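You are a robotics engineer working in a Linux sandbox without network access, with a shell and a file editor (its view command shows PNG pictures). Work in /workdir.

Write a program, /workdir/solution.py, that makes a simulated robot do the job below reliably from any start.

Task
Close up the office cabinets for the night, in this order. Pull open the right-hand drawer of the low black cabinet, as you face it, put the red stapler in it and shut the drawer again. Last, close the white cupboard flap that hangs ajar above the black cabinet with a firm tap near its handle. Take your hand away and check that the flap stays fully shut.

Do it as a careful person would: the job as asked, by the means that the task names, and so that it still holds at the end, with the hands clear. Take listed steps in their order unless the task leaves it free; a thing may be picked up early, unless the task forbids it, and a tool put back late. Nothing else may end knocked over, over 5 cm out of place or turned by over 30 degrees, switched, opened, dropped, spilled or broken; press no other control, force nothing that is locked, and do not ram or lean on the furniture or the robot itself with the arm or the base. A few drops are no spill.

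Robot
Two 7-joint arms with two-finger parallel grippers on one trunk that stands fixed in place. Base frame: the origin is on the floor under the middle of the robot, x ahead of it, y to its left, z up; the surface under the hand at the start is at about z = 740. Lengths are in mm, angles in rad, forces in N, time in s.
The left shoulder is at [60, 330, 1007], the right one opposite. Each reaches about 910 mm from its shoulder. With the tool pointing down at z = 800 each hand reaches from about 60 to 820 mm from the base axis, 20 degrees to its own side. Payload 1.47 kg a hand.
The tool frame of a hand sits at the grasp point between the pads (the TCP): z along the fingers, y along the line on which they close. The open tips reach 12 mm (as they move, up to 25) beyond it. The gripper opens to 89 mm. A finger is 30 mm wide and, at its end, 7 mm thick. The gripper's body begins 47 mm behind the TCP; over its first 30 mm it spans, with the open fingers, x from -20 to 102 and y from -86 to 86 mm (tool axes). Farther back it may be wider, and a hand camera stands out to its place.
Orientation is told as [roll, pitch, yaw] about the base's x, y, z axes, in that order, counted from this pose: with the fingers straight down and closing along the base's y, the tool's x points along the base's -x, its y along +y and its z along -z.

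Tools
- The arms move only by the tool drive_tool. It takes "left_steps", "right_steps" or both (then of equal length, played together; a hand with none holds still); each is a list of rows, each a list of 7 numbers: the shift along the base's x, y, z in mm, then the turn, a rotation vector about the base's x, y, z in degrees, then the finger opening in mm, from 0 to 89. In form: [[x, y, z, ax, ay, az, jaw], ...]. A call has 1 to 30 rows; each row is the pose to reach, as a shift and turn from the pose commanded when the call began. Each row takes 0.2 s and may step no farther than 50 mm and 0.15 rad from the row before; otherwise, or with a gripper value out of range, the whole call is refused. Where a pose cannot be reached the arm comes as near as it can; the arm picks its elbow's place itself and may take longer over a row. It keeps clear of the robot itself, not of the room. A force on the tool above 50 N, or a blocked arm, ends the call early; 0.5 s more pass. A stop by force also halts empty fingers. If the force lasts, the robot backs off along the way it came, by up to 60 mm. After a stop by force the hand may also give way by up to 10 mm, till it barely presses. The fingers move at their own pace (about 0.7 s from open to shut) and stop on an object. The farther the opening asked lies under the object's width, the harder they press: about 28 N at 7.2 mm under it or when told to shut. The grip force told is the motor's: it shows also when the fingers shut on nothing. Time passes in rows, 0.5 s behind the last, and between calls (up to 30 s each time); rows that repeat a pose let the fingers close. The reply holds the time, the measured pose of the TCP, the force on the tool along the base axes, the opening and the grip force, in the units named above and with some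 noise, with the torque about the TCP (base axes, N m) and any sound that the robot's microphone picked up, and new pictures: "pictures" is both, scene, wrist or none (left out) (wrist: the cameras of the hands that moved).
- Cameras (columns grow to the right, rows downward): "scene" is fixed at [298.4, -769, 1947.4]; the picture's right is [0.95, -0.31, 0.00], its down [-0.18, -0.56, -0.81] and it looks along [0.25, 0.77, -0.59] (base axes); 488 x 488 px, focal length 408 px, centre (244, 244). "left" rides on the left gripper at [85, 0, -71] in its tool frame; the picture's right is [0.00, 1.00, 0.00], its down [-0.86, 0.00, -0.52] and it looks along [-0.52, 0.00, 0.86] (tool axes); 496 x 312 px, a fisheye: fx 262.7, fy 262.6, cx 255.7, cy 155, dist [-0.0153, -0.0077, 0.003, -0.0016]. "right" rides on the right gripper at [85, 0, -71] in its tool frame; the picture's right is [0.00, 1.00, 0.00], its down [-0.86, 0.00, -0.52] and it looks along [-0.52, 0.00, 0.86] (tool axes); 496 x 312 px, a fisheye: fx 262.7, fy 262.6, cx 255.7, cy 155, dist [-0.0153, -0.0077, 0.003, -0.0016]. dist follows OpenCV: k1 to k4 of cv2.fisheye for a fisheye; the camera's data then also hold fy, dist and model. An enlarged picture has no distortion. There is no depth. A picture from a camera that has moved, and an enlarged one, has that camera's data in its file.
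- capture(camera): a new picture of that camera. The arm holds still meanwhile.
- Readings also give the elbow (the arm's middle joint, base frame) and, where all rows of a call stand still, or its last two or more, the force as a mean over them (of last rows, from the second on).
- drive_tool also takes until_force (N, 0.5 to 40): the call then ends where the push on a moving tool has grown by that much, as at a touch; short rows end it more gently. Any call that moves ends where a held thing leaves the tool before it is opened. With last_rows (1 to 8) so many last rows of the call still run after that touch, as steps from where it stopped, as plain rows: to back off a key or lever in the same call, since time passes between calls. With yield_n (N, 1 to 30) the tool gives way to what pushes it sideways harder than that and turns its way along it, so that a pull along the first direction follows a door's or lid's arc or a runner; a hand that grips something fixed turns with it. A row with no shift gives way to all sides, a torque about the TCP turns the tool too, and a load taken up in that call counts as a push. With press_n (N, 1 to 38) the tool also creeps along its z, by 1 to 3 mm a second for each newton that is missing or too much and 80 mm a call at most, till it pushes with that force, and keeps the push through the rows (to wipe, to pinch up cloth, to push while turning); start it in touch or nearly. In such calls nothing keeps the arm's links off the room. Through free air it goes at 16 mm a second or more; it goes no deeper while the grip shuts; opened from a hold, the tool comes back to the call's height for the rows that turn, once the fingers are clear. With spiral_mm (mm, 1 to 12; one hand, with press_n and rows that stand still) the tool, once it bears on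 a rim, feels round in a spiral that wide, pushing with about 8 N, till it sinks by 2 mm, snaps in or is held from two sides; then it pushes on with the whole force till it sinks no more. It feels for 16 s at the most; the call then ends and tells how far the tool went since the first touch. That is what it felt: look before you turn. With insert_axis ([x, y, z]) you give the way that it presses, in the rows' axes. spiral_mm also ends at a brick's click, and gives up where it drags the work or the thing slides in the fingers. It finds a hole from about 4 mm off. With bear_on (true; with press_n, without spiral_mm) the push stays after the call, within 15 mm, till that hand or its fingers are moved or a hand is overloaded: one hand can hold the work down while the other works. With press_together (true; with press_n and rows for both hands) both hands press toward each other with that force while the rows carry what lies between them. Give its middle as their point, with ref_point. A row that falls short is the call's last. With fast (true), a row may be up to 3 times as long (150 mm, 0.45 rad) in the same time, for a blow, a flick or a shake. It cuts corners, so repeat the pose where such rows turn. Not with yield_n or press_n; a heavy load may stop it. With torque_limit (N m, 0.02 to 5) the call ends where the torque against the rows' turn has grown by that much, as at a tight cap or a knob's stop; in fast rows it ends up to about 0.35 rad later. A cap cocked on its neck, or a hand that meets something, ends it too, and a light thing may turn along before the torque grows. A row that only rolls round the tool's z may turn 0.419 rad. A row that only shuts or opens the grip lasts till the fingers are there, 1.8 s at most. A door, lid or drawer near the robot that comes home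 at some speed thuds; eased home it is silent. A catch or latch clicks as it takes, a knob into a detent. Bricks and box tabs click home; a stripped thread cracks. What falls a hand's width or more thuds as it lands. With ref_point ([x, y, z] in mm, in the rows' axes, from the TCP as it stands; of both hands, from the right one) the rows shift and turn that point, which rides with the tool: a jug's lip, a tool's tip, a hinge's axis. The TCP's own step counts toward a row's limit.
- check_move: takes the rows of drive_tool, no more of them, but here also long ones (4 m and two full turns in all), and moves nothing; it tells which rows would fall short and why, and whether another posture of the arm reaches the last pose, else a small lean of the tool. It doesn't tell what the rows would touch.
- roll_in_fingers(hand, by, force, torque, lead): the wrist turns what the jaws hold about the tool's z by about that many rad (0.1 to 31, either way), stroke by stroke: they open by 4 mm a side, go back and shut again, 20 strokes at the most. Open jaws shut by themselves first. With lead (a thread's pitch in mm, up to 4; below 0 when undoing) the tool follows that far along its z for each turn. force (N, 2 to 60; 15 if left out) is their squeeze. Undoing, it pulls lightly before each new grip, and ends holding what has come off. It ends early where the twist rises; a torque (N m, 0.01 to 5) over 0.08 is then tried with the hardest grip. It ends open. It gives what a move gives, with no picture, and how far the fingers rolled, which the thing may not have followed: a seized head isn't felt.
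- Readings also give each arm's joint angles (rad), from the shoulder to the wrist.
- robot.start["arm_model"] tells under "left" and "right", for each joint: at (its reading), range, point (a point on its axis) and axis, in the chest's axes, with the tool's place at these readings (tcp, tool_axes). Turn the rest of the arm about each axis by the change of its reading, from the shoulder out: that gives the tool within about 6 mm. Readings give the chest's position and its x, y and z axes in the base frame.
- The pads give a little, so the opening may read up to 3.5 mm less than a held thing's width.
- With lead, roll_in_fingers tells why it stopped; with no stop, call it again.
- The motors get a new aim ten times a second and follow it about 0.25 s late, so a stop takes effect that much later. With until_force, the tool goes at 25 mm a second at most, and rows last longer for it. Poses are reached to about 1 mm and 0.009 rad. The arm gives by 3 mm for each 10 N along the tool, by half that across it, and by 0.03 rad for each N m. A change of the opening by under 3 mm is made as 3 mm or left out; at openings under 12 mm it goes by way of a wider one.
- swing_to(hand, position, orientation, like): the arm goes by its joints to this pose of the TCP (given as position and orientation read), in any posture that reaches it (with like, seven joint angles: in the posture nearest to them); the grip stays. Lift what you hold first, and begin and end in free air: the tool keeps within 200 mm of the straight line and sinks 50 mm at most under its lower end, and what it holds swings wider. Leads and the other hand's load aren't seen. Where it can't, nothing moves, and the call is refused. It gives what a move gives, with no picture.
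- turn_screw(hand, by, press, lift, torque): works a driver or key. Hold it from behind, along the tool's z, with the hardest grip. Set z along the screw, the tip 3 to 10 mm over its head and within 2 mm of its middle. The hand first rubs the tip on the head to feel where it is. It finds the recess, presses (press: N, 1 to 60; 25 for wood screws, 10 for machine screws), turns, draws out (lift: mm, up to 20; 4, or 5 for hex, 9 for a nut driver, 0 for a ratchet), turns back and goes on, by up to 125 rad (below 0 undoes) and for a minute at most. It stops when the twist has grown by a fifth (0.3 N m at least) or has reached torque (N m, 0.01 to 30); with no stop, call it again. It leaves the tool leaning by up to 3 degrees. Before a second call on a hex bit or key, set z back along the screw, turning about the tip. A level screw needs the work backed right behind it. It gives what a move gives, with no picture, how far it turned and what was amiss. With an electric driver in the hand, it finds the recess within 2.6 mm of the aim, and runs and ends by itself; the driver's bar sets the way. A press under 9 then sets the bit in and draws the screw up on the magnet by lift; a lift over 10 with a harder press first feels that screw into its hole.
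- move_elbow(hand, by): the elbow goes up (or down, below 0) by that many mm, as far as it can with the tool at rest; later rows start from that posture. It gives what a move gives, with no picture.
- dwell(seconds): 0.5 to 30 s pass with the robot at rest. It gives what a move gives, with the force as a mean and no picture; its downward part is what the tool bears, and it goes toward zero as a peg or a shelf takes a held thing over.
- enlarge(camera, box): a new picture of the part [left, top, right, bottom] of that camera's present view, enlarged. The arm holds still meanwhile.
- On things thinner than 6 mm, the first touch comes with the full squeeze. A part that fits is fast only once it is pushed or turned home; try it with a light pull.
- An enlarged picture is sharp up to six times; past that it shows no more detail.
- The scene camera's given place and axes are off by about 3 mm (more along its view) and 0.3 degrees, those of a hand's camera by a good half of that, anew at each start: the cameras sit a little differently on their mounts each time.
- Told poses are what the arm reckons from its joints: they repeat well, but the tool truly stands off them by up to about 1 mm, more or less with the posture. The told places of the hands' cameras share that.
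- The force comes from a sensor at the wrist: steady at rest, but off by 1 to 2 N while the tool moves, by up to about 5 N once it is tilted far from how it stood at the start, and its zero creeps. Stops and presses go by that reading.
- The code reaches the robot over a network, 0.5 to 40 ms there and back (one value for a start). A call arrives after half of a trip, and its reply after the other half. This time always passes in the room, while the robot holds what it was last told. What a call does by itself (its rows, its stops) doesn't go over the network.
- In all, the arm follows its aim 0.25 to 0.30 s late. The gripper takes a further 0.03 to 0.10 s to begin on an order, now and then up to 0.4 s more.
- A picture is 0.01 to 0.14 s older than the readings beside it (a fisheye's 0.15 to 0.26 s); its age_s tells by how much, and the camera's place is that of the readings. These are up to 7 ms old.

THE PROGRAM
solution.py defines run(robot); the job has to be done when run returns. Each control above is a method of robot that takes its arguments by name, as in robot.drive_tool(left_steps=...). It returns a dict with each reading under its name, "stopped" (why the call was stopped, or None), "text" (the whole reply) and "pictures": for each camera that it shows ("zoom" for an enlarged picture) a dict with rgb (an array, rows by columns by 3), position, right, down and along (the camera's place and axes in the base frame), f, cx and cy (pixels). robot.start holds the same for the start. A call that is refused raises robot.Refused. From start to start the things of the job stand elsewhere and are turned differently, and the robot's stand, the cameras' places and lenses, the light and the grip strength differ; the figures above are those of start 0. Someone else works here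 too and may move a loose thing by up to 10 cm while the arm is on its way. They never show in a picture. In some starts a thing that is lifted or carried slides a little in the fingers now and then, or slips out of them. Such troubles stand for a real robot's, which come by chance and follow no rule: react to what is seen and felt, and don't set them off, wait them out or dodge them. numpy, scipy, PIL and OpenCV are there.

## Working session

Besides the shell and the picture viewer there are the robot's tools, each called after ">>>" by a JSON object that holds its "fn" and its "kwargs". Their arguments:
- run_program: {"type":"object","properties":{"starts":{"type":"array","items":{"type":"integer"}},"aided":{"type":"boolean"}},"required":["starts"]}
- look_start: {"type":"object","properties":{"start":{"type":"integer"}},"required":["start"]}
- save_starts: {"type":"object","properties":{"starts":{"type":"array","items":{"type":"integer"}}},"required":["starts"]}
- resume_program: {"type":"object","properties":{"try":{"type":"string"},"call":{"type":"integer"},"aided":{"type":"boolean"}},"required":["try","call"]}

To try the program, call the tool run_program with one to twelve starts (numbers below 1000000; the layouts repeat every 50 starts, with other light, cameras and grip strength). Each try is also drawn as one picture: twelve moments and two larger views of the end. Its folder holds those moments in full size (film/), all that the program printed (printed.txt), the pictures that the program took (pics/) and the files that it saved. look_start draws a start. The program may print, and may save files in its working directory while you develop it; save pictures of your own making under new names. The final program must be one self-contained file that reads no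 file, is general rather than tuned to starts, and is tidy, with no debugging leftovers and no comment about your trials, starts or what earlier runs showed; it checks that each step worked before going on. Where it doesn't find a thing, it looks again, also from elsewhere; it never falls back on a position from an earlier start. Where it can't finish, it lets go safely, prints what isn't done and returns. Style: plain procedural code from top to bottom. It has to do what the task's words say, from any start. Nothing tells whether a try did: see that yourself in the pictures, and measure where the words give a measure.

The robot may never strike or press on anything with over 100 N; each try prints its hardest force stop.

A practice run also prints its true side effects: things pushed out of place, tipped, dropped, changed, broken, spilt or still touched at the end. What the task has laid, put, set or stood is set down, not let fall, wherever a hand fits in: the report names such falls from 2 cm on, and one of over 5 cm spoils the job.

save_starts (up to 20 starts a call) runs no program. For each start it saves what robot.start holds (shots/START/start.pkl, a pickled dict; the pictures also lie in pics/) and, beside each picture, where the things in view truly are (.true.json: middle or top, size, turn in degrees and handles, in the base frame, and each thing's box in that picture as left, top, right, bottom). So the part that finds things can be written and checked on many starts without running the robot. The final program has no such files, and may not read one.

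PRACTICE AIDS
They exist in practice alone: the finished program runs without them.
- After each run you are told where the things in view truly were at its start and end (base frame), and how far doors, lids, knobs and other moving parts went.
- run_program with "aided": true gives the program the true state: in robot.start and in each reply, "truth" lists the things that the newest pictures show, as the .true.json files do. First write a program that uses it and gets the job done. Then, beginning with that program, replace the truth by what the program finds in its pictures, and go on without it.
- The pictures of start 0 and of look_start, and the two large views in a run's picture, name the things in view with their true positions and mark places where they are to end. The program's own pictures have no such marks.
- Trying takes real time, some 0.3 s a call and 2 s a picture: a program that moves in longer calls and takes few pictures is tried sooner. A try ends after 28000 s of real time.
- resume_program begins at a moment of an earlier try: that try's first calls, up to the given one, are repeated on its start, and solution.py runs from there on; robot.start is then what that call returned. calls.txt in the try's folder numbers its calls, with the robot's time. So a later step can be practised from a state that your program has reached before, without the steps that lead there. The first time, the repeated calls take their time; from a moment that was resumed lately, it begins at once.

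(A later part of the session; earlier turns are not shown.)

```bash
cd /workdir && ls src tools && wc -l src/* && cat src/a_head.py src/b_move.py
```

```text
src:
a_head.py
b_move.py
c0_cam.py
c1_cab.py
c2_fit.py
c_aided.py
d_steps.py

tools:
base.py
brief.py
dev.py
dump.py
ends.py
eval_ends.py
eval_flap.py
eval_seen.py
eval_shadow.py
eval_stay.py
exp_head.py
fake.py
fake_fail.py
mont.py
off.py
rep.py
res557.py
res724.py
resume.py
rough.py
rough_all.py
see.py
spy.py
strip.py
sum.sh
summ.py
summ2.py
trace.py
why.py
  280 src/a_head.py
  189 src/b_move.py
  130 src/c0_cam.py
   72 src/c1_cab.py
  185 src/c2_fit.py
   22 src/c_aided.py
  390 src/d_steps.py
 1268 total
"""Close up the office cabinets: stapler into the right-hand drawer, then tap the flap shut.

The left arm does the work; the right one takes the stapler only where the left can't.
Places are told in the cabinet's frame: its origin is on the floor under the middle of the
shut drawer's handle, x runs to the right along the front, y into the cabinet and z up.
Where that frame stands is found from pictures at each run.
Lengths are in mm; headings, pitches and rolls are in degrees.
"""
from contextlib import suppress
from itertools import accumulate, chain, islice, product
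from types import SimpleNamespace

import cv2
import numpy as np
from scipy import ndimage
from scipy.optimize import least_squares, minimize
from scipy.spatial.distance import cdist
from scipy.spatial.transform import Rotation

# Sizes of the furniture and the stapler.
COUNTER_Z = 955.0
DRAWER_FLOOR_Z = 812.0
HANDLE_Z = 858.0
HANDLE_LENGTH = 200.0
HANDLE_STANDOFF = 30.0
WALL_Y = 222.0
FLAP_HINGE_Z = 1778.0
FLAP_HEIGHT = 413.0
FLAP_MIDDLE_X = -204.0
FLAP_WIDTH = 604.0
FLAP_HANDLE_DOWN = 358.0
FLAP_AJAR = 20.0
STAPLER_LENGTH = 150.0
STAPLER_WIDTH = 38.0
STAPLER_BOX = (-STAPLER_LENGTH / 2, STAPLER_LENGTH / 2, -STAPLER_WIDTH / 2, STAPLER_WIDTH / 2, 0, 61)
# The stapler's top falls from its mouth to its hinge: up to which x it has which height.
STAPLER_STEPS = [(10, 61), (35, 57), (55, 52), (75, 47)]

# What the arm keeps clear of, as boxes: x from, x to, y from, y to, z from, z to.
FIXED_BOXES = {
    "counter": (-1130, 600, 15, 600, 912, COUNTER_Z),
    "fronts": (-1130, 600, HANDLE_STANDOFF, 600, 0, 912),
    "other handles": (-1130, -230, -8, 30, 0, 870),
    "door handle": (100, 230, -8, 30, 0, 760),
    "papers": (-890, -250, 20, 230, COUNTER_Z, 967),
    "binders": (-1130, -460, WALL_Y, 600, 900, 1290),
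    "archive": (-460, -20, 250, 600, 900, 1200),
    "cupboards": (-1130, 105, WALL_Y, 600, 1360, 2400),
    "wall": (105, 820, WALL_Y, 600, 900, 2400),
    "tall cupboard": (-2000, -1120, WALL_Y, 600, 0, 2400),
    "bottles": (157, 475, 105, 190, 900, 1270),
    "side table": (-15, 655, -1700, -228, 0, 742),
    "things on the table": (230, 655, -1700, -640, 742, 1100),
}
# The robot's own plate, mast and head, in the base frame.
ROBOT_BOXES = [(-170, 150, -460, 460, 0, 745), (-145, -65, -40, 40, 0, 1500), (-190, 30, -130, 130, 1450, 1750)]

# The left arm as balls: link, middle (from the shoulder, with the arm upright) and radius.
# The right arm is its mirror image.
ARM_BALLS = np.array([
    (1, 0, -70, 0, 60), (1, 0, -70, 70, 60), (1, 0, 0, 110, 60), (1, 0, 0, 180, 58),
    (2, 15, -15, 235, 60), (2, 52, -25, 293, 60), (2, 52, 25, 293, 60),
    (3, 52, 80, 293, 58), (3, 10, 80, 340, 58), (3, -25, 65, 390, 58),
    (3, -25, 0, 390, 58), (3, -25, 0, 450, 55),
    (4, -25, 10, 510, 55), (4, -25, 55, 565, 55), (4, -25, 65, 635, 52),
    (5, -25, 0, 635, 52), (5, -60, 0, 670, 52), (5, -101, 0, 630, 52), (5, -101, 0, 685, 50),
], float)
# The hand without its fingers as balls: middle (tool axes) and radius.
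HAND_BALLS = np.array([
    (0, -30, -68, 36), (0, 0, -68, 34), (0, 30, -68, 36), (0, -22, -115, 44), (0, 22, -115, 44),
    (0, 0, -160, 48), (0, 50, -165, 18), (-44, 0, -100, 30), (88, 0, -80, 30), (55, 0, -108, 18),
], float)
NO_LOAD = np.zeros((0, 4))
LEAST_GAP = 3.0
LEAST_ELBOW_BEND = 0.68
JOINT_MARGIN = 0.08
LARGEST_TURN = 2.6


class Trouble(Exception):
    """A step can't be finished."""


# ---------------------------------------------------------------- poses

def frame(position=(0, 0, 0), heading=0.0):
    """The upright frame at a position, turned about z by heading."""
    result = np.eye(4)
    result[:3, :3] = Rotation.from_euler("z", heading, degrees=True).as_matrix()
    result[:3, 3] = position
    return result


def hand_pose(position, heading, pitch, roll=0.0):
    """The tool pointing along heading and pitch below level; at roll 0 its camera is on top."""
    result = frame(position)
    angles = [heading, pitch + 90, roll + 180]
    result[:3, :3] = Rotation.from_euler("ZYZ", angles, degrees=True).as_matrix()
    return result


def shifted(pose, by):
    return frame(by) @ pose


def backed(pose, distance):
    """The pose drawn back along the tool's own z."""
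    return pose @ frame((0, 0, -distance))


def turned_about(pose, point, angle):
    """The pose turned about the upright line through a point."""
    return frame(point, angle) @ shifted(pose, -point)


def carry(pose, points):
    """Points given in a frame, told in that frame's parent."""
    return np.asarray(points, float) @ pose[:3, :3].T + pose[:3, 3]


def turn_between(start, end):
    return Rotation.from_matrix(end[:3, :3] @ start[:3, :3].T).as_rotvec()


def steps_through(start, poses, step=40.0):
    """Straight lines from start through the poses, cut into steps that a row can make."""
    result = []
    for end in poses:
        shift, turn = end[:3, 3] - start[:3, 3], turn_between(start, end)
        count = int(max(np.linalg.norm(shift) / step, np.linalg.norm(turn) / step * 300)) + 1
        parts = np.arange(1, count + 1)[:, None] / count
        steps = np.tile(start, (count, 1, 1))
        steps[:, :3, 3] += parts * shift
        steps[:, :3, :3] = Rotation.from_rotvec(parts * turn).as_matrix() @ start[:3, :3]
        result.extend(steps)
        start = end
    return result


def flap_frame(angle):
    """At the middle of the flap's hinge: x along it, y into the panel, z up the panel."""
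    result = frame((FLAP_MIDDLE_X, WALL_Y, FLAP_HINGE_Z))
    result[:3, :3] = Rotation.from_euler("x", -angle, degrees=True).as_matrix()
    return result


# ---------------------------------------------------------------- the arm's model

def joint_moves(axes, points, angles):
    """How each link is moved when the joints turn by these angles."""
    moves = np.tile(np.eye(4), (len(angles), 1, 1))
    moves[:, :3, :3] = Rotation.from_rotvec(axes * np.array(angles)[:, None]).as_matrix()
    moves[:, :3, 3] = points - np.einsum("nij,nj->ni", moves[:, :3, :3], points)
    return np.array(list(accumulate(moves, np.matmul)))


def moved_axes(moves, axes, points):
    turns = moves[:, :3, :3]
    return (np.einsum("nij,nj->ni", turns, axes),
            np.einsum("nij,nj->ni", turns, points) + moves[:, :3, 3])


def tool_pose(arm, joints):
    return joint_moves(arm.axes, arm.points, joints)[-1] @ arm.tool


def upright_arm(start, side):
    """An arm's joint axes, balls and tool in the base frame, with all joints at zero."""
    model = start["arm_model"][side]
    axes, points = np.array(model["axis"]), np.array(model["point"]) + start["chest position"]
    axes /= np.linalg.norm(axes, axis=1, keepdims=True)
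    tool = frame(np.add(model["tcp"], start["chest position"]))
    tool[:3, :3] = Rotation.from_matrix(np.transpose(model["tool_axes"])).as_matrix()
    moves = joint_moves(axes, points, -np.array(model["at"]))
    axes, points = moved_axes(moves, axes, points)
    middles = points[0] + ARM_BALLS[:, 1:4] * (1, 1 if side == "left" else -1, 1)
    return SimpleNamespace(axes=axes, points=points, middles=middles, tool=moves[-1] @ tool,
                           range=np.array(model["range"]))


def hand_balls(jaw):
    """The hand with its fingers at this opening as balls, in the tool's axes."""
    tip = 25 - 13 * (jaw / 89) ** 2
    finger = np.array([(-11, 4, tip - 4, 5), (11, 4, tip - 4, 5), (-9, 7, tip - 18, 8),
                       (9, 7, tip - 18, 8), (0, 10, tip - 44, 16), (0, 30, tip - 78, 16)])
    finger[:, 1] += jaw / 2
    return np.vstack([HAND_BALLS, finger, finger * (1, -1, 1, 1)])


def body_balls(arm, joints, jaw, load=NO_LOAD):
    """Middles (base frame) and radii of the balls that cover an arm, its hand and its load."""
    moves = joint_moves(arm.axes, arm.points, joints)
    own = moves[ARM_BALLS[:, 0].astype(int)]
    links = np.einsum("nij,nj->ni", own[:, :3, :3], arm.middles)
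    hand = np.vstack([hand_balls(jaw), load])
    middles = np.vstack([links + own[:, :3, 3], carry(moves[-1] @ arm.tool, hand[:, :3])])
    return middles, np.r_[ARM_BALLS[:, 4], hand[:, 3]]


def next_posture(arm, joints, goal):
    """The joints that the arm takes on a short step to goal (base frame), or None."""
    start = joints
    for _ in range(8):
        moves = joint_moves(arm.axes, arm.points, joints)
        tool = moves[-1] @ arm.tool
        miss = np.r_[(goal[:3, 3] - tool[:3, 3]) / 300, turn_between(tool, goal)]
        if np.linalg.norm(miss) < 0.003:
            inside = np.abs(joints - arm.range.mean(1)) < np.ptp(arm.range, axis=1) / 2 - JOINT_MARGIN
            smooth = np.abs(joints - start).max() < 0.6
            return joints if inside.all() and smooth and joints[3] > LEAST_ELBOW_BEND else None
        axes, points = moved_axes(moves, arm.axes, arm.points)
        jacobian = np.vstack([np.cross(axes, tool[:3, 3] - points).T / 300, axes.T])
        joints = joints + jacobian.T @ np.linalg.solve(jacobian @ jacobian.T + 1e-3 * np.eye(6), miss)
    return None


# ---------------------------------------------------------------- keeping clear

def room_boxes(job):
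    """The furniture and the things on it as they are now: name, (frame, box in that frame)."""
    drawer, flap = frame((0, -job.drawer_out, 0)), flap_frame(job.flap_angle)
    half_flap, half_handle = FLAP_WIDTH / 2, HANDLE_LENGTH / 2 + 6
    boxes = {name: (np.eye(4), box) for name, box in FIXED_BOXES.items()}
    boxes.update({
        "drawer front": (drawer, (-216, 216, HANDLE_STANDOFF, 66, 783, 914)),
        "drawer handle": (drawer, (-half_handle, half_handle, -6, 30, HANDLE_Z - 6, HANDLE_Z + 6)),
        "drawer left": (drawer, (-210, -180, 50, 500, 783, 900)),
        "drawer right": (drawer, (180, 210, 50, 500, 783, 900)),
        "drawer floor": (drawer, (-210, 210, 50, 500, 783, DRAWER_FLOOR_Z)),
        "flap": (flap, (-half_flap, half_flap, 0, 20, -FLAP_HEIGHT, 0)),
        "flap handle": (flap, (-half_handle, half_handle, -38, 0,
                               -FLAP_HANDLE_DOWN - 7, -FLAP_HANDLE_DOWN + 7)),
        "colour meter": (frame((105, -496, 740), -60), (-70, 70, -92, 92, 0, 232)),
    })
    if job.punch is not None:
        boxes["punch"] = (job.punch, (-60, 60, -55, 55, 0, 55))
        boxes["punch lever"] = (job.punch, (-58, 58, -55, 5, 0, 83))
    if job.stapler is not None:
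        boxes["stapler"] = (job.stapler, STAPLER_BOX)
    return boxes


def packed(boxes):
    """A list of (frame, box) as three arrays: the inverse frames, the low corners, the high corners."""
    frames, sizes = (np.array(part, float) for part in zip(*boxes))
    return np.linalg.inv(frames), sizes[:, 0::2], sizes[:, 1::2]


def obstacles(job, without=()):
    """The boxes that are in the working arm's way now, placed in the base frame."""
    idle = "right" if job.side == "left" else "left"
    parts = np.split(body_balls(job.arms[idle], job.now[idle + "_joint angles"], 89)[0], (4, 12))
    own = ROBOT_BOXES + [np.ravel([part.min(0) - 70, part.max(0) + 70], "F") for part in parts]
    room = [(job.cabinet @ place, box) for name, (place, box) in room_boxes(job).items() if name not in without]
    return packed(room + [(np.eye(4), box) for box in own])


def gap(boxes, middles, radii):
    """The least distance between the balls (base frame) and the boxes."""
    frames, lows, highs = boxes
    local = middles @ frames[:, :3, :3].transpose(0, 2, 1) + frames[:, None, :3, 3]
    outside = np.maximum(np.maximum(lows[:, None] - local, local - highs[:, None]), 0)
    return (np.linalg.norm(outside, axis=2) - radii).min()


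def rehearse(job, joints, poses, jaw, without=(), load=NO_LOAD):
    """The joints after a move through the poses; None if it is out of reach or not clear."""
    if joints is None:
        return None
    arm, boxes = job.arms[job.side], obstacles(job, without)
    start = tool_pose(arm, joints)
    least = min(LEAST_GAP, gap(boxes, *body_balls(arm, joints, jaw, load)) - 1)
    poses = [job.cabinet @ pose for pose in poses]
    if any(np.linalg.norm(turn_between(*leg)) > LARGEST_TURN for leg in zip([start, *poses], poses)):
        return None
    for step in steps_through(start, poses, 25.0):
        joints = next_posture(arm, joints, step)
        if joints is None or gap(boxes, *body_balls(arm, joints, jaw, load)) < least:
            return None
    return joints


# ---------------------------------------------------------------- moving

TOOL_AT_ZERO = np.diag([-1.0, 1.0, -1.0])
TRAVEL_Z = 1120.0
SWING_GAP = 20.0
OVERVIEW = hand_pose((-90, -100, 1190), 45, 30)


def reading(job, name, side=None):
    """The newest reading of an arm: of the working one, unless a side is given."""
    return job.now[f"{side or job.side}_{name}"]


def told_pose(job, side=None):
    """A tool's measured pose in the base frame."""
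    pose = frame(reading(job, "position", side))
    pose[:3, :3] = Rotation.from_euler("xyz", reading(job, "orientation", side)).as_matrix() @ TOOL_AT_ZERO
    return pose


def hand(job):
    """The working tool's measured pose in the cabinet's frame."""
    return np.linalg.inv(job.cabinet) @ told_pose(job)


def joints_now(job, side=None):
    return np.array(reading(job, "joint angles", side))


def play(job, side, steps, jaw, **options):
    """Drive a tool over steps in the base frame. Returns why it was stopped, or None."""
    start = told_pose(job, side)
    for first in range(0, len(steps), 30):
        part = steps[first:first + 30]
        rows = [np.r_[step[:3, 3] - start[:3, 3], np.degrees(turn_between(start, step)), jaw].tolist()
                for step in part]
        job.now = job.robot.drive_tool(**{side + "_steps": rows}, **options)
        if job.now["stopped"]:
            break
        start = part[-1]
    return job.now["stopped"]


def drive(job, poses, step=40.0, **options):
    """Drive the working tool through poses in the cabinet's frame."""
    steps = steps_through(told_pose(job), [job.cabinet @ pose for pose in poses], step)
    return play(job, job.side, steps, job.jaw, **options)


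def set_jaw(job, opening, **options):
    """Open or shut the fingers with the tool at rest. Returns the opening reached."""
    job.jaw = float(opening)
    play(job, job.side, [told_pose(job)] * 3, job.jaw, **options)
    return reading(job, "grip_width")


def supposing(job, **changes):
    """A copy of what is known, with changes, to plan a later move in."""
    return SimpleNamespace(**{**vars(job), **changes})


def at_travel_height(pose):
    return shifted(pose, (0, 0, max(0.0, TRAVEL_Z - pose[2, 3])))


def ways_to(job, goal, lead_in):
    """Lists of poses that end at goal, the plainest first. Some go by the lead-in poses."""
    here = hand(job)
    up = [at_travel_height(here), at_travel_height(goal)]
    yield [goal]
    if lead_in:
        yield [*lead_in, goal]
    yield [up[0], goal]
    yield [*up, goal]
    yield [shifted(goal, (0, 0, min(here[2, 3], TRAVEL_Z) - goal[2, 3])), goal]
    yield [up[0], OVERVIEW, *lead_in, goal]
    halfway = shifted(here, (goal[:3, 3] - here[:3, 3]) / 2 + (0, -60, -20))
    for roll in (-90, 90):
        yield [halfway @ frame(heading=roll), *lead_in, goal]


def detours_to(job, goal):
    """Ways to goal by one pose that is drawn at random near the middle of the straight way."""
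    steps, chance = steps_through(hand(job), [goal], 10.0), np.random.default_rng(0)
    for roll in (0, 180) * 20:
        middle = shifted(steps[len(steps) // 2], chance.normal((0, -30, 30), 70))
        yield [middle @ frame(heading=roll), goal]


def first_clear(job, ways, jaw, without=()):
    """The first way that is clear and the joints at its end, or (None, None)."""
    for way in ways:
        joints = rehearse(job, joints_now(job), way, jaw, without)
        if joints is not None:
            return way, joints
    return None, None


def plan_way(job, goal, jaw, lead_in=()):
    return first_clear(job, ways_to(job, goal, lead_in), jaw)


def follow(job, way, jaw=None):
    """Drive along a planned way through free air and make sure that the tool got there."""
    job.jaw = job.jaw if jaw is None else float(jaw)
    for poses, tolerance in ((way, 3.0), (way[-1:], 10.0)):
        stopped = drive(job, poses)
        if stopped:
            raise Trouble(f"the arm was stopped on its way: {stopped}")
        if np.linalg.norm(hand(job)[:3, 3] - way[-1][:3, 3]) < tolerance:
            return
    raise Trouble("the arm did not get to its place")


def travel(job, goal):
    """Go to goal and open the fingers. False, with nothing moved, if there is no clear way."""
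    way, _ = first_clear(job, chain(ways_to(job, goal, ()), detours_to(job, goal)), 89.0)
    if way:
        follow(job, way, 89.0)
    return way is not None


def postures_through(start, postures, step):
    """Straight lines in the joints from start through the postures, cut into steps."""
    return [joints for first, last in zip([start, *postures], postures)
            for joints in np.linspace(first, last, int(np.abs(last - first).max() / step) + 2)[1:]]


def swing(job, joints):
    """Take the working arm into a nearby posture."""
    pose = tool_pose(job.arms[job.side], joints)
    orientation = Rotation.from_matrix(pose[:3, :3] @ TOOL_AT_ZERO).as_euler("xyz")
    job.now = job.robot.swing_to(hand=job.side, position=pose[:3, 3].tolist(), orientation=orientation.tolist(),
                                 like=joints.tolist())


def swing_into(job, posture):
    """Bring the arm into a posture by its joints: straight or, if that fails, by one drawn at random."""
    arm, boxes = job.arms[job.side], obstacles(job)
    middles = np.random.default_rng(0).normal((joints_now(job) + posture) / 2, 0.3, (100, 7))
    for way in [[posture], *([middle, posture] for middle in middles.clip(*arm.range.T))]:
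        start = joints_now(job)
        gaps = [gap(boxes, *body_balls(arm, joints, job.jaw)) for joints in postures_through(start, way, 0.05)]
        if min(gaps) >= min(SWING_GAP, gaps[0]):
            with suppress(job.robot.Refused):
                for joints in postures_through(start, way, 0.6):
                    swing(job, joints)
                return


def home_posture(job):
    """The posture in which an arm that has just come to the overview should stand there."""
    joints = joints_now(job)
    # The right upper arm stands upright there. Without its roll, the elbow stays high as the arm reaches out.
    unrolled = rehearse(job, joints + joints[2] * np.array([1, 0, -1, 0, 0, 0, 0]), [OVERVIEW], job.jaw)
    return joints if job.side == "left" or unrolled is None else unrolled


def go_to_overview(job):
    """Go to where the hand's camera overlooks the cabinet, always in the same posture."""
    if not travel(job, OVERVIEW):
        raise Trouble("there is no clear way for the arm")
    if job.side not in job.postures:
        job.postures[job.side] = home_posture(job)
    if np.abs(job.postures[job.side] - joints_now(job)).max() > 0.25:
        swing_into(job, job.postures[job.side])


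def change_to(job, side):
    """Go on with this arm. The other one first goes back to its resting place."""
    if side != job.side and not travel(job, np.linalg.inv(job.cabinet) @ job.rests[job.side]):
        raise Trouble("there is no clear way for the arm")
    job.side = side


def withdraw(job, ways, without):
    """Draw the hand back from the things named in without, by the first clear way."""
    way, _ = first_clear(job, ways, job.jaw, without)
    if way:
        follow(job, way)


def park_right_arm(job):
    """Turn the right arm outward about its shoulder, out of the way and out of the view."""
    shoulder, pose = job.arms["right"].points[0], told_pose(job, "right")
    arc = [turned_about(pose, shoulder, -turn) for turn in (25, 50)]
    play(job, "right", steps_through(pose, arc), 89.0)
```

```bash
cd /workdir && cat src/d_steps.py
```

```text
# ---------------------------------------------------------------- the drawer

DRAWER_PARTS = ("drawer front", "drawer handle", "drawer left", "drawer right", "drawer floor")
DRAWER_OPEN = 300.0
HANDLE_JAW = 38.0


def off_the_handle(grip):
    """The way back from the drawer's handle and up over the drawer."""
    back = shifted(backed(grip, 45), (0, 0, 5))
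    return [back, shifted(back, (-40, 0, 60)), shifted(back, (-60, 0, 160))]


def plan_slide(job, target):
    """A way to the drawer's handle, and a grip on it that can take the drawer to target."""
    after = supposing(job, drawer_out=target)
    for pitch, heading, x in product((20, 30, 10, 45), (70, 60, 80, 50, 90, 105), (-50, -70, 0, 50)):
        grip = backed(hand_pose((x, -job.drawer_out, HANDLE_Z), heading, pitch, 90), 9)
        end = shifted(grip, (0, job.drawer_out - target, 0))
        way, joints = plan_way(job, backed(grip, 50), HANDLE_JAW, off_the_handle(grip)[:0:-1])
        joints = rehearse(job, joints, [grip, end], HANDLE_JAW, DRAWER_PARTS)
        if rehearse(after, joints, off_the_handle(end), HANDLE_JAW, ("drawer handle",)) is not None:
            return way, grip
    raise Trouble("the drawer's handle is out of reach")


def slide_drawer(job, target, overrun, force):
    """Take the handle, slide the drawer till it is out by target, let go and look where it is."""
    way, grip = plan_slide(job, target)
    follow(job, way, HANDLE_JAW)
    drive(job, [grip], until_force=8)
    if 5 < set_jaw(job, 0, yield_n=4) < 16:
        end = shifted(hand(job), (0, job.drawer_out - target + overrun, 0))
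        drive(job, [end], 15.0, until_force=force)
        job.drawer_out = max(0.0, job.drawer_out + grip[1, 3] - hand(job)[1, 3])
    set_jaw(job, HANDLE_JAW)
    withdraw(job, [off_the_handle(hand(job)), off_the_handle(hand(job))[:1]], ("drawer handle",))
    measure_drawer(job)


def open_drawer(job):
    for _ in range(3):
        slide_drawer(job, DRAWER_OPEN, overrun=0, force=25)
        if job.drawer_out > DRAWER_OPEN - 25:
            return
    raise Trouble("the drawer did not open")


def shut_drawer(job):
    change_to(job, "left")
    go_to_overview(job)
    for _ in range(3):
        slide_drawer(job, 0.0, overrun=15, force=16)
        if job.drawer_out < 3:
            return
    raise Trouble("the drawer did not shut")


# ---------------------------------------------------------------- the stapler

NEAR_VIEW = hand_pose((-20, 0, 1140), 45, 30)
STAPLER_JAW = 80.0
CARRY_HEIGHT = 12.0
# Kinds of grip, in the stapler's frame: the best point for the TCP, the line along the pads and
# the offsets on it, how much higher the hand may stay, how far it may lean, and by how much the
# pads may stand askew, so that they turn the stapler as they close.
FIRM_GRIP = SimpleNamespace(point=(15, 0, 28), axis=(1, 0, 0), offsets=(-15, 0, 15),
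                            rise=12, lean=6, swivels=[0])
LIGHT_GRIP = SimpleNamespace(point=(0, 0, 47), axis=(0.993, 0, -0.12), offsets=range(-60, 61, 15),
                             rise=8, lean=52, swivels=[0, 13, -13, 25, -25])
SIDE_GRIP = SimpleNamespace(point=(45, 0, 26), axis=(1, 0, 0), offsets=range(-105, 16, 15),
                            rise=22, lean=18, swivels=[0, 13, -13, 25, -25])
PITCHES = (85, 72, 62, 54, 48, 43, 38, 33, 28, 23)
PALM_EDGE = np.array([(-20, y, -47, 0) for y in range(-40, 41, 20)])
# A finger that leans farther than this reaches under the stapler's arm, and must keep off the block at its hinge.
LEAN_AT_HINGE = 30.0
HINGE_BLOCK_X = 42.0


def within_reach(job, pose):
    """Whether the wrist can be near enough to the shoulder for this pose."""
    wrist = job.cabinet @ backed(pose, 247)
    offset = wrist[:3, 3] - job.arms[job.side].points[0]
    along = offset @ wrist[:3, 2]
    return np.hypot(along, np.sqrt(offset @ offset - along ** 2) - 76) < 641


def hand_clear(job, boxes, pose, balls):
    return gap(boxes, carry(job.cabinet @ pose, balls[:, :3]), balls[:, 3]) > LEAST_GAP


def outward_heading(job, point):
    x, y, _ = point - carry(np.linalg.inv(job.cabinet), job.arms[job.side].points[0])
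    return np.degrees(np.arctan2(y, x))


def failed_twice(job, in_hand):
    """Whether the stapler, held about like this, has failed to come up twice."""
    return sum(apart(in_hand, failed) < 9 for failed in job.failed_holds) >= 2


def stapler_grips(job, kind, swivel=0):
    """Grips of a kind that the hand fits into, the best first, each with the stapler's pose in it."""
    outward, grips = outward_heading(job, job.stapler[:3, 3]), []
    for offset, turn, pitch in product(kind.offsets, range(-80, 91, 10), PITCHES):
        point = carry(job.stapler, kind.point + np.multiply(offset, kind.axis))
        held = turned_about(job.stapler, point, swivel)
        grip = hand_pose(point, outward + turn, pitch)
        across = np.cross(grip[:3, 2], held[:3, :3] @ kind.axis)
        across *= np.copysign(1 / np.linalg.norm(across), across @ grip[:3, 1])
        twist = np.degrees(np.arccos(min(1.0, across @ grip[:3, 1])))
        lean = np.degrees(np.arcsin(abs(across[2])))
        grip[:3, :2] = np.column_stack([np.cross(across, grip[:3, 2]), across])
        grip = backed(grip, min(10.0, lean / 3))
        at_hinge = carry(np.linalg.inv(held) @ grip, [(-15, 0, 22), (15, 0, 22)])[:, 0].max() > HINGE_BLOCK_X
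        fits = lean < (min(kind.lean, LEAN_AT_HINGE) if at_hinge else kind.lean)
        if fits and within_reach(job, shifted(grip, (0, 0, 2 * CARRY_HEIGHT))):
            cost = (lean + lean ** 2 / 100 + abs(offset) + 10 * max(0, abs(kind.point[0] + offset) - 45)
                    + max(0, 72 - pitch) / 2 + twist / 6 + abs(turn) / 10)
            grips.append((cost, grip, held))
    boxes, balls = obstacles(job, ("stapler",)), np.vstack([hand_balls(STAPLER_JAW), hand_balls(STAPLER_WIDTH)])
    steps = [(STAPLER_BOX[0], end, *STAPLER_BOX[2:5], top) for end, top in STAPLER_STEPS]
    for _, lowest, held in sorted(grips, key=lambda entry: entry[0]):
        body = packed([(job.cabinet @ held, box) for box in steps])
        for grip in (shifted(lowest, (0, 0, rise)) for rise in range(0, kind.rise + 1, 2)):
            if hand_clear(job, body, grip, PALM_EDGE) and hand_clear(job, boxes, grip, balls):
                if not failed_twice(job, np.linalg.inv(grip) @ held):
                    yield grip, held
                break


def drawer_places(job, held):
    """Poses for the stapler in the open part of the drawer, the plainest first."""
    middle = (85 - job.drawer_out) / 2
    spots = product((0, -40, 40, -80), (0, -20, 20, -40), range(-90, 91, 15))
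    at_origin = shifted(held, (*-held[:2, 3], -(COUNTER_Z if on_counter(held) else DRAWER_FLOOR_Z)))
    return [frame((x, middle + y, DRAWER_FLOOR_Z), turn) @ at_origin
            for x, y, turn in sorted(spots, key=lambda spot: np.abs(spot) @ (1, 2, 1))]


def handy_places(job):
    """Poses on the counter, near its edge and in line with the arm, in which the stapler can be gripped firmly."""
    spots = np.array([(-15, 78, COUNTER_Z), (20, 75, COUNTER_Z), (-50, 70, COUNTER_Z)])
    places = (frame(spot, outward_heading(job, spot) + askew + end)
              for askew, spot, end in product((0, 15, -15, 30, -30), spots, (0, 180)))
    return [place for place in places if any(stapler_grips(supposing(job, stapler=place), FIRM_GRIP))]


def off_the_stapler(grip, distance=80.0):
    """The way back from a grip on the stapler, to where the fingers are clear of it."""
    return [backed(grip, distance / 2), shifted(backed(grip, distance), (0, 0, distance / 3.5))]


def plan_carry(job, joints, grip, held, places):
    """The poses that take the stapler, once it is lifted, down to one of the places; or None."""
    in_hand = np.linalg.inv(grip) @ held
    middles = list(product(np.linspace(-58, 58, 6), [0], (24, 42)))
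    load = np.c_[carry(in_hand, middles), np.full(len(middles), 24)]
    boxes = obstacles(job, ("stapler", "drawer floor", "counter"))
    lifted = shifted(grip, (0, 0, CARRY_HEIGHT))
    joints = rehearse(job, joints, [lifted], STAPLER_WIDTH, ("stapler",))
    for place in places if joints is not None else ():
        down = place @ np.linalg.inv(in_hand)
        if not (within_reach(job, down) and hand_clear(job, boxes, down, load + (0, 0, 0, 20))
                and hand_clear(job, boxes, down, hand_balls(STAPLER_JAW) + (0, 0, 0, 6))):
            continue
        height = lifted[2, 3] - down[2, 3]
        way = [shifted(down, (0, 0, height)), shifted(down, (0, 0, min(height, 80)))]
        there = rehearse(job, joints, way, STAPLER_WIDTH, ("stapler",), load)
        back = [*off_the_stapler(down), at_travel_height(off_the_stapler(down)[-1]), OVERVIEW]
        if rehearse(job, there, [down, *back], STAPLER_JAW, ("stapler",)) is not None:
            return [*way, down]
    return None


def choices(job, may_shift):
    """Grips, each with places to carry the stapler to, in the order in which they are wanted.

    Over the drawer it should be held firmly: deep between the pads, on its arm and its base, and a
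    little toward the hinge, where it balances. Where the hand can only lean over and pinch its arm,
    it is first shifted to a handier place on the counter. On its side, it is taken near the hinge.
    """
    if job.stapler[2, 2] < 0.5:
        kinds = [(SIDE_GRIP, False)]
    else:
        kinds = [(FIRM_GRIP, False), *[(LIGHT_GRIP, True)] * may_shift, (LIGHT_GRIP, False)]
    for kind, shift in kinds:
        places = handy_places(job) if shift else None
        for swivel in kind.swivels:
            for grip, held in islice(stapler_grips(job, kind, swivel), 40):
                yield grip, held, places if shift else drawer_places(job, held)


def plan_stapler(job, may_shift):
    """A way to the stapler, a grip, the stapler's pose in the hand, and a way to carry it; or None."""
    for grip, held, places in choices(job, may_shift):
        near, ready = off_the_stapler(grip)
        way, joints = plan_way(job, ready, STAPLER_JAW)
        joints = rehearse(job, joints, [near, grip], STAPLER_JAW, ("stapler",))
        onward = plan_carry(job, joints, grip, held, places)
        if onward:
            return way, grip, np.linalg.inv(grip) @ held, onward
    return None


def close_in(job, grip):
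    """Bring the open fingers around the stapler, looking before each step. False if it has moved."""
    on_stapler = np.linalg.inv(job.stapler) @ grip
    for distance in (45, 0):
        if not stapler_stayed(job, look(job)):
            return False
        if drive(job, [backed(job.stapler @ on_stapler, distance)], until_force=4):
            return False
    return stapler_stayed(job, look(job))


def lift_stapler(job, in_hand):
    """Grip the stapler and lift it a little. True if it is held as planned and has not slid."""
    width = set_jaw(job, 0)
    job.stapler, gripped = hand(job) @ in_hand, look(job)
    if not (30 < width < 68 and stapler_stayed(job, gripped, tolerance=30.0)):
        return False
    if drive(job, [shifted(hand(job), (0, 0, CARRY_HEIGHT))]):
        return False
    return red_shift(job, gripped, look(job)) < 9 and abs(reading(job, "grip_width") - width) < 2


def holding(job):
    return job.jaw == 0 and reading(job, "grip_width") > 15


def lower_stapler(job):
    """Lower the stapler, if it is held, till it touches."""
    if holding(job):
        drive(job, [shifted(hand(job), (0, 0, DRAWER_FLOOR_Z + 15 - hand(job)[2, 3]))], 10.0, until_force=4)


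def carry_stapler(job, way):
    """Carry the stapler and set it down. If it touches early, it hangs askew and is laid over first."""
    drive(job, way[:-1], 25.0)
    lower_stapler(job)
    height, nearly_down = hand(job)[2, 3], way[-1][2, 3] + 20
    if holding(job) and nearly_down < height < COUNTER_Z:
        drive(job, [shifted(hand(job), (0, 0, nearly_down - height))], 3.0, yield_n=1, until_force=25)
        lower_stapler(job)


def let_go(job):
    set_jaw(job, STAPLER_JAW)
    withdraw(job, [off_the_stapler(hand(job), distance) for distance in (80, 60, 40)], ("stapler",))


def back_off(job, ready, in_hand):
    """Draw back from the stapler and find it anew. If it has not moved, the hold was at fault."""
    expected = job.stapler
    withdraw(job, [[ready]], ("stapler",))
    if not stapler_seen(job, look(job)):
        find_stapler(job)
    if apart(job.stapler, expected) < SAME_PLACE:
        job.failed_holds.append(in_hand)


def move_stapler(job, way, grip, in_hand, onward):
    """One go at taking the stapler and setting it down. Ends with a look at where it is."""
    follow(job, way, STAPLER_JAW)
    if not close_in(job, grip):
        back_off(job, way[-1], in_hand)
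        return
    if lift_stapler(job, in_hand):
        carry_stapler(job, onward)
        job.slipped = not holding(job)
        if job.slipped:
            print("The stapler slipped out of the fingers.")
    else:
        job.failed_holds.append(in_hand)
        # A hold that may not bear the stapler will do to slide it along the counter, unless it has rolled.
        if reading(job, "grip_width") > 30 and on_counter(onward[-1] @ in_hand):
            drive(job, [shifted(onward[-1], (0, 0, hand(job)[2, 3] - onward[-1][2, 3]))], until_force=8)
        lower_stapler(job)
    job.stapler = hand(job) @ in_hand
    let_go(job)
    find_stapler(job)


def bring_stapler_in(job):
    """Move the stapler till it lies in the drawer, and tell whether it does.

    If it has fallen in, it is taken up and set down. Where no grip is found, it may have been
    seen amiss, and it is looked at from nearer.
    """
    find_stapler(job)
    nearer_pictures = islice(pictures_from(job, NEAR_VIEW), 2)
    for attempt in range(12):
        inside = in_drawer(job, job.stapler)
        if inside and not job.slipped:
            break
        plan = plan_stapler(job, may_shift=attempt < 7 and not inside)
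        if plan:
            move_stapler(job, *plan)
        elif not any(stapler_seen(job, picture) for picture in nearer_pictures):
            break
    return in_drawer(job, job.stapler)


def put_stapler_away(job):
    for side in ("left", "right"):
        change_to(job, side)
        if bring_stapler_in(job):
            job.stapler = None
            return
    raise Trouble("no grip within reach brought the stapler into the drawer")


# ---------------------------------------------------------------- the flap

TAP_DOWN = 305.0
TAP_RUN_UP = 25.0
FLAP_PARTS = ("flap", "flap handle", "cupboards")


def plan_tap(job, follow_through):
    """A way to the flap, and a stroke above its handle: where it meets the flap and where it ends."""
    for heading, pitch, x in product((80, 70, 60), (0, -8), (-15, -45)):
        first, last = (carry(flap_frame(angle), (x, 0, -TAP_DOWN)) for angle in (job.flap_angle, 0))
        direction = flap_frame(job.flap_angle / 2)[:3, 1]
        pose = hand_pose((0, 0, 0), heading, pitch)
        corners = carry(pose, list(product((-15, 15), (-7, 7), [25])))
        pose = shifted(pose, (0, -corners[:, 1].max(), 0))
        ready = shifted(pose, first - TAP_RUN_UP * direction)
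        end = shifted(pose, last + follow_through * direction)
        way, joints = plan_way(job, ready, job.jaw, [backed(ready, 50)])
        if rehearse(job, joints, [end], 0, FLAP_PARTS) is not None:
            return way, [shifted(pose, first + 8 * direction), end]
    raise Trouble("the flap is out of reach")


def tap_flap_shut(job):
    go_to_overview(job)
    measure_flap(job)
    for follow_through in (20.0, 20.0, 23.0, 26.0):
        way, poses = plan_tap(job, follow_through)
        follow(job, way, 0)
        ready = told_pose(job)
        stroke = steps_through(ready, [job.cabinet @ pose for pose in poses], 55.0)
        if play(job, job.side, [*stroke, stroke[-1], *stroke[-2::-1], ready], 0.0, fast=True):
            follow(job, way[-1:])
        job.now = job.robot.dwell(seconds=2)
        measure_flap(job)
        if job.flap_angle == 0:
            return
    raise Trouble("the flap does not stay shut")


# ---------------------------------------------------------------- the job

STEPS = [("find the cabinet", find_cabinet), ("open the drawer", open_drawer),
         ("put the stapler in the drawer", put_stapler_away), ("shut the drawer", shut_drawer),
         ("tap the flap shut", tap_flap_shut)]


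def trouble_in(job, step):
    """Do a step. If it fails, let go, take the hand back to the overview and return what went wrong."""
    try:
        step(job)
    except (Trouble, job.robot.Refused) as trouble:
        if job.cabinet is not None:
            with suppress(Trouble, job.robot.Refused):
                lower_stapler(job)
                let_go(job)
                go_to_overview(job)
        return trouble
    return None


def run(robot):
    arms = {side: upright_arm(robot.start, side) for side in ("left", "right")}
    job = SimpleNamespace(robot=robot, now=robot.start, arms=arms, side="left", jaw=89.0, postures={},
                          cabinet=None, drawer_out=0.0, flap_angle=FLAP_AJAR, stapler=None, punch=None,
                          failed_holds=[], slipped=False)
    park_right_arm(job)
    job.rests = {side: told_pose(job, side) for side in arms}
    for done, (_, step) in enumerate(STEPS):
        # A step that fails is given a second go.
        trouble = trouble_in(job, step) and trouble_in(job, step)
        if trouble:
            print(f"Stopped: {trouble}. Not done: {', '.join(name for name, _ in STEPS[done:])}.")
            return
    print("Done: the stapler is in the shut drawer, and the flap stays shut.")
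```

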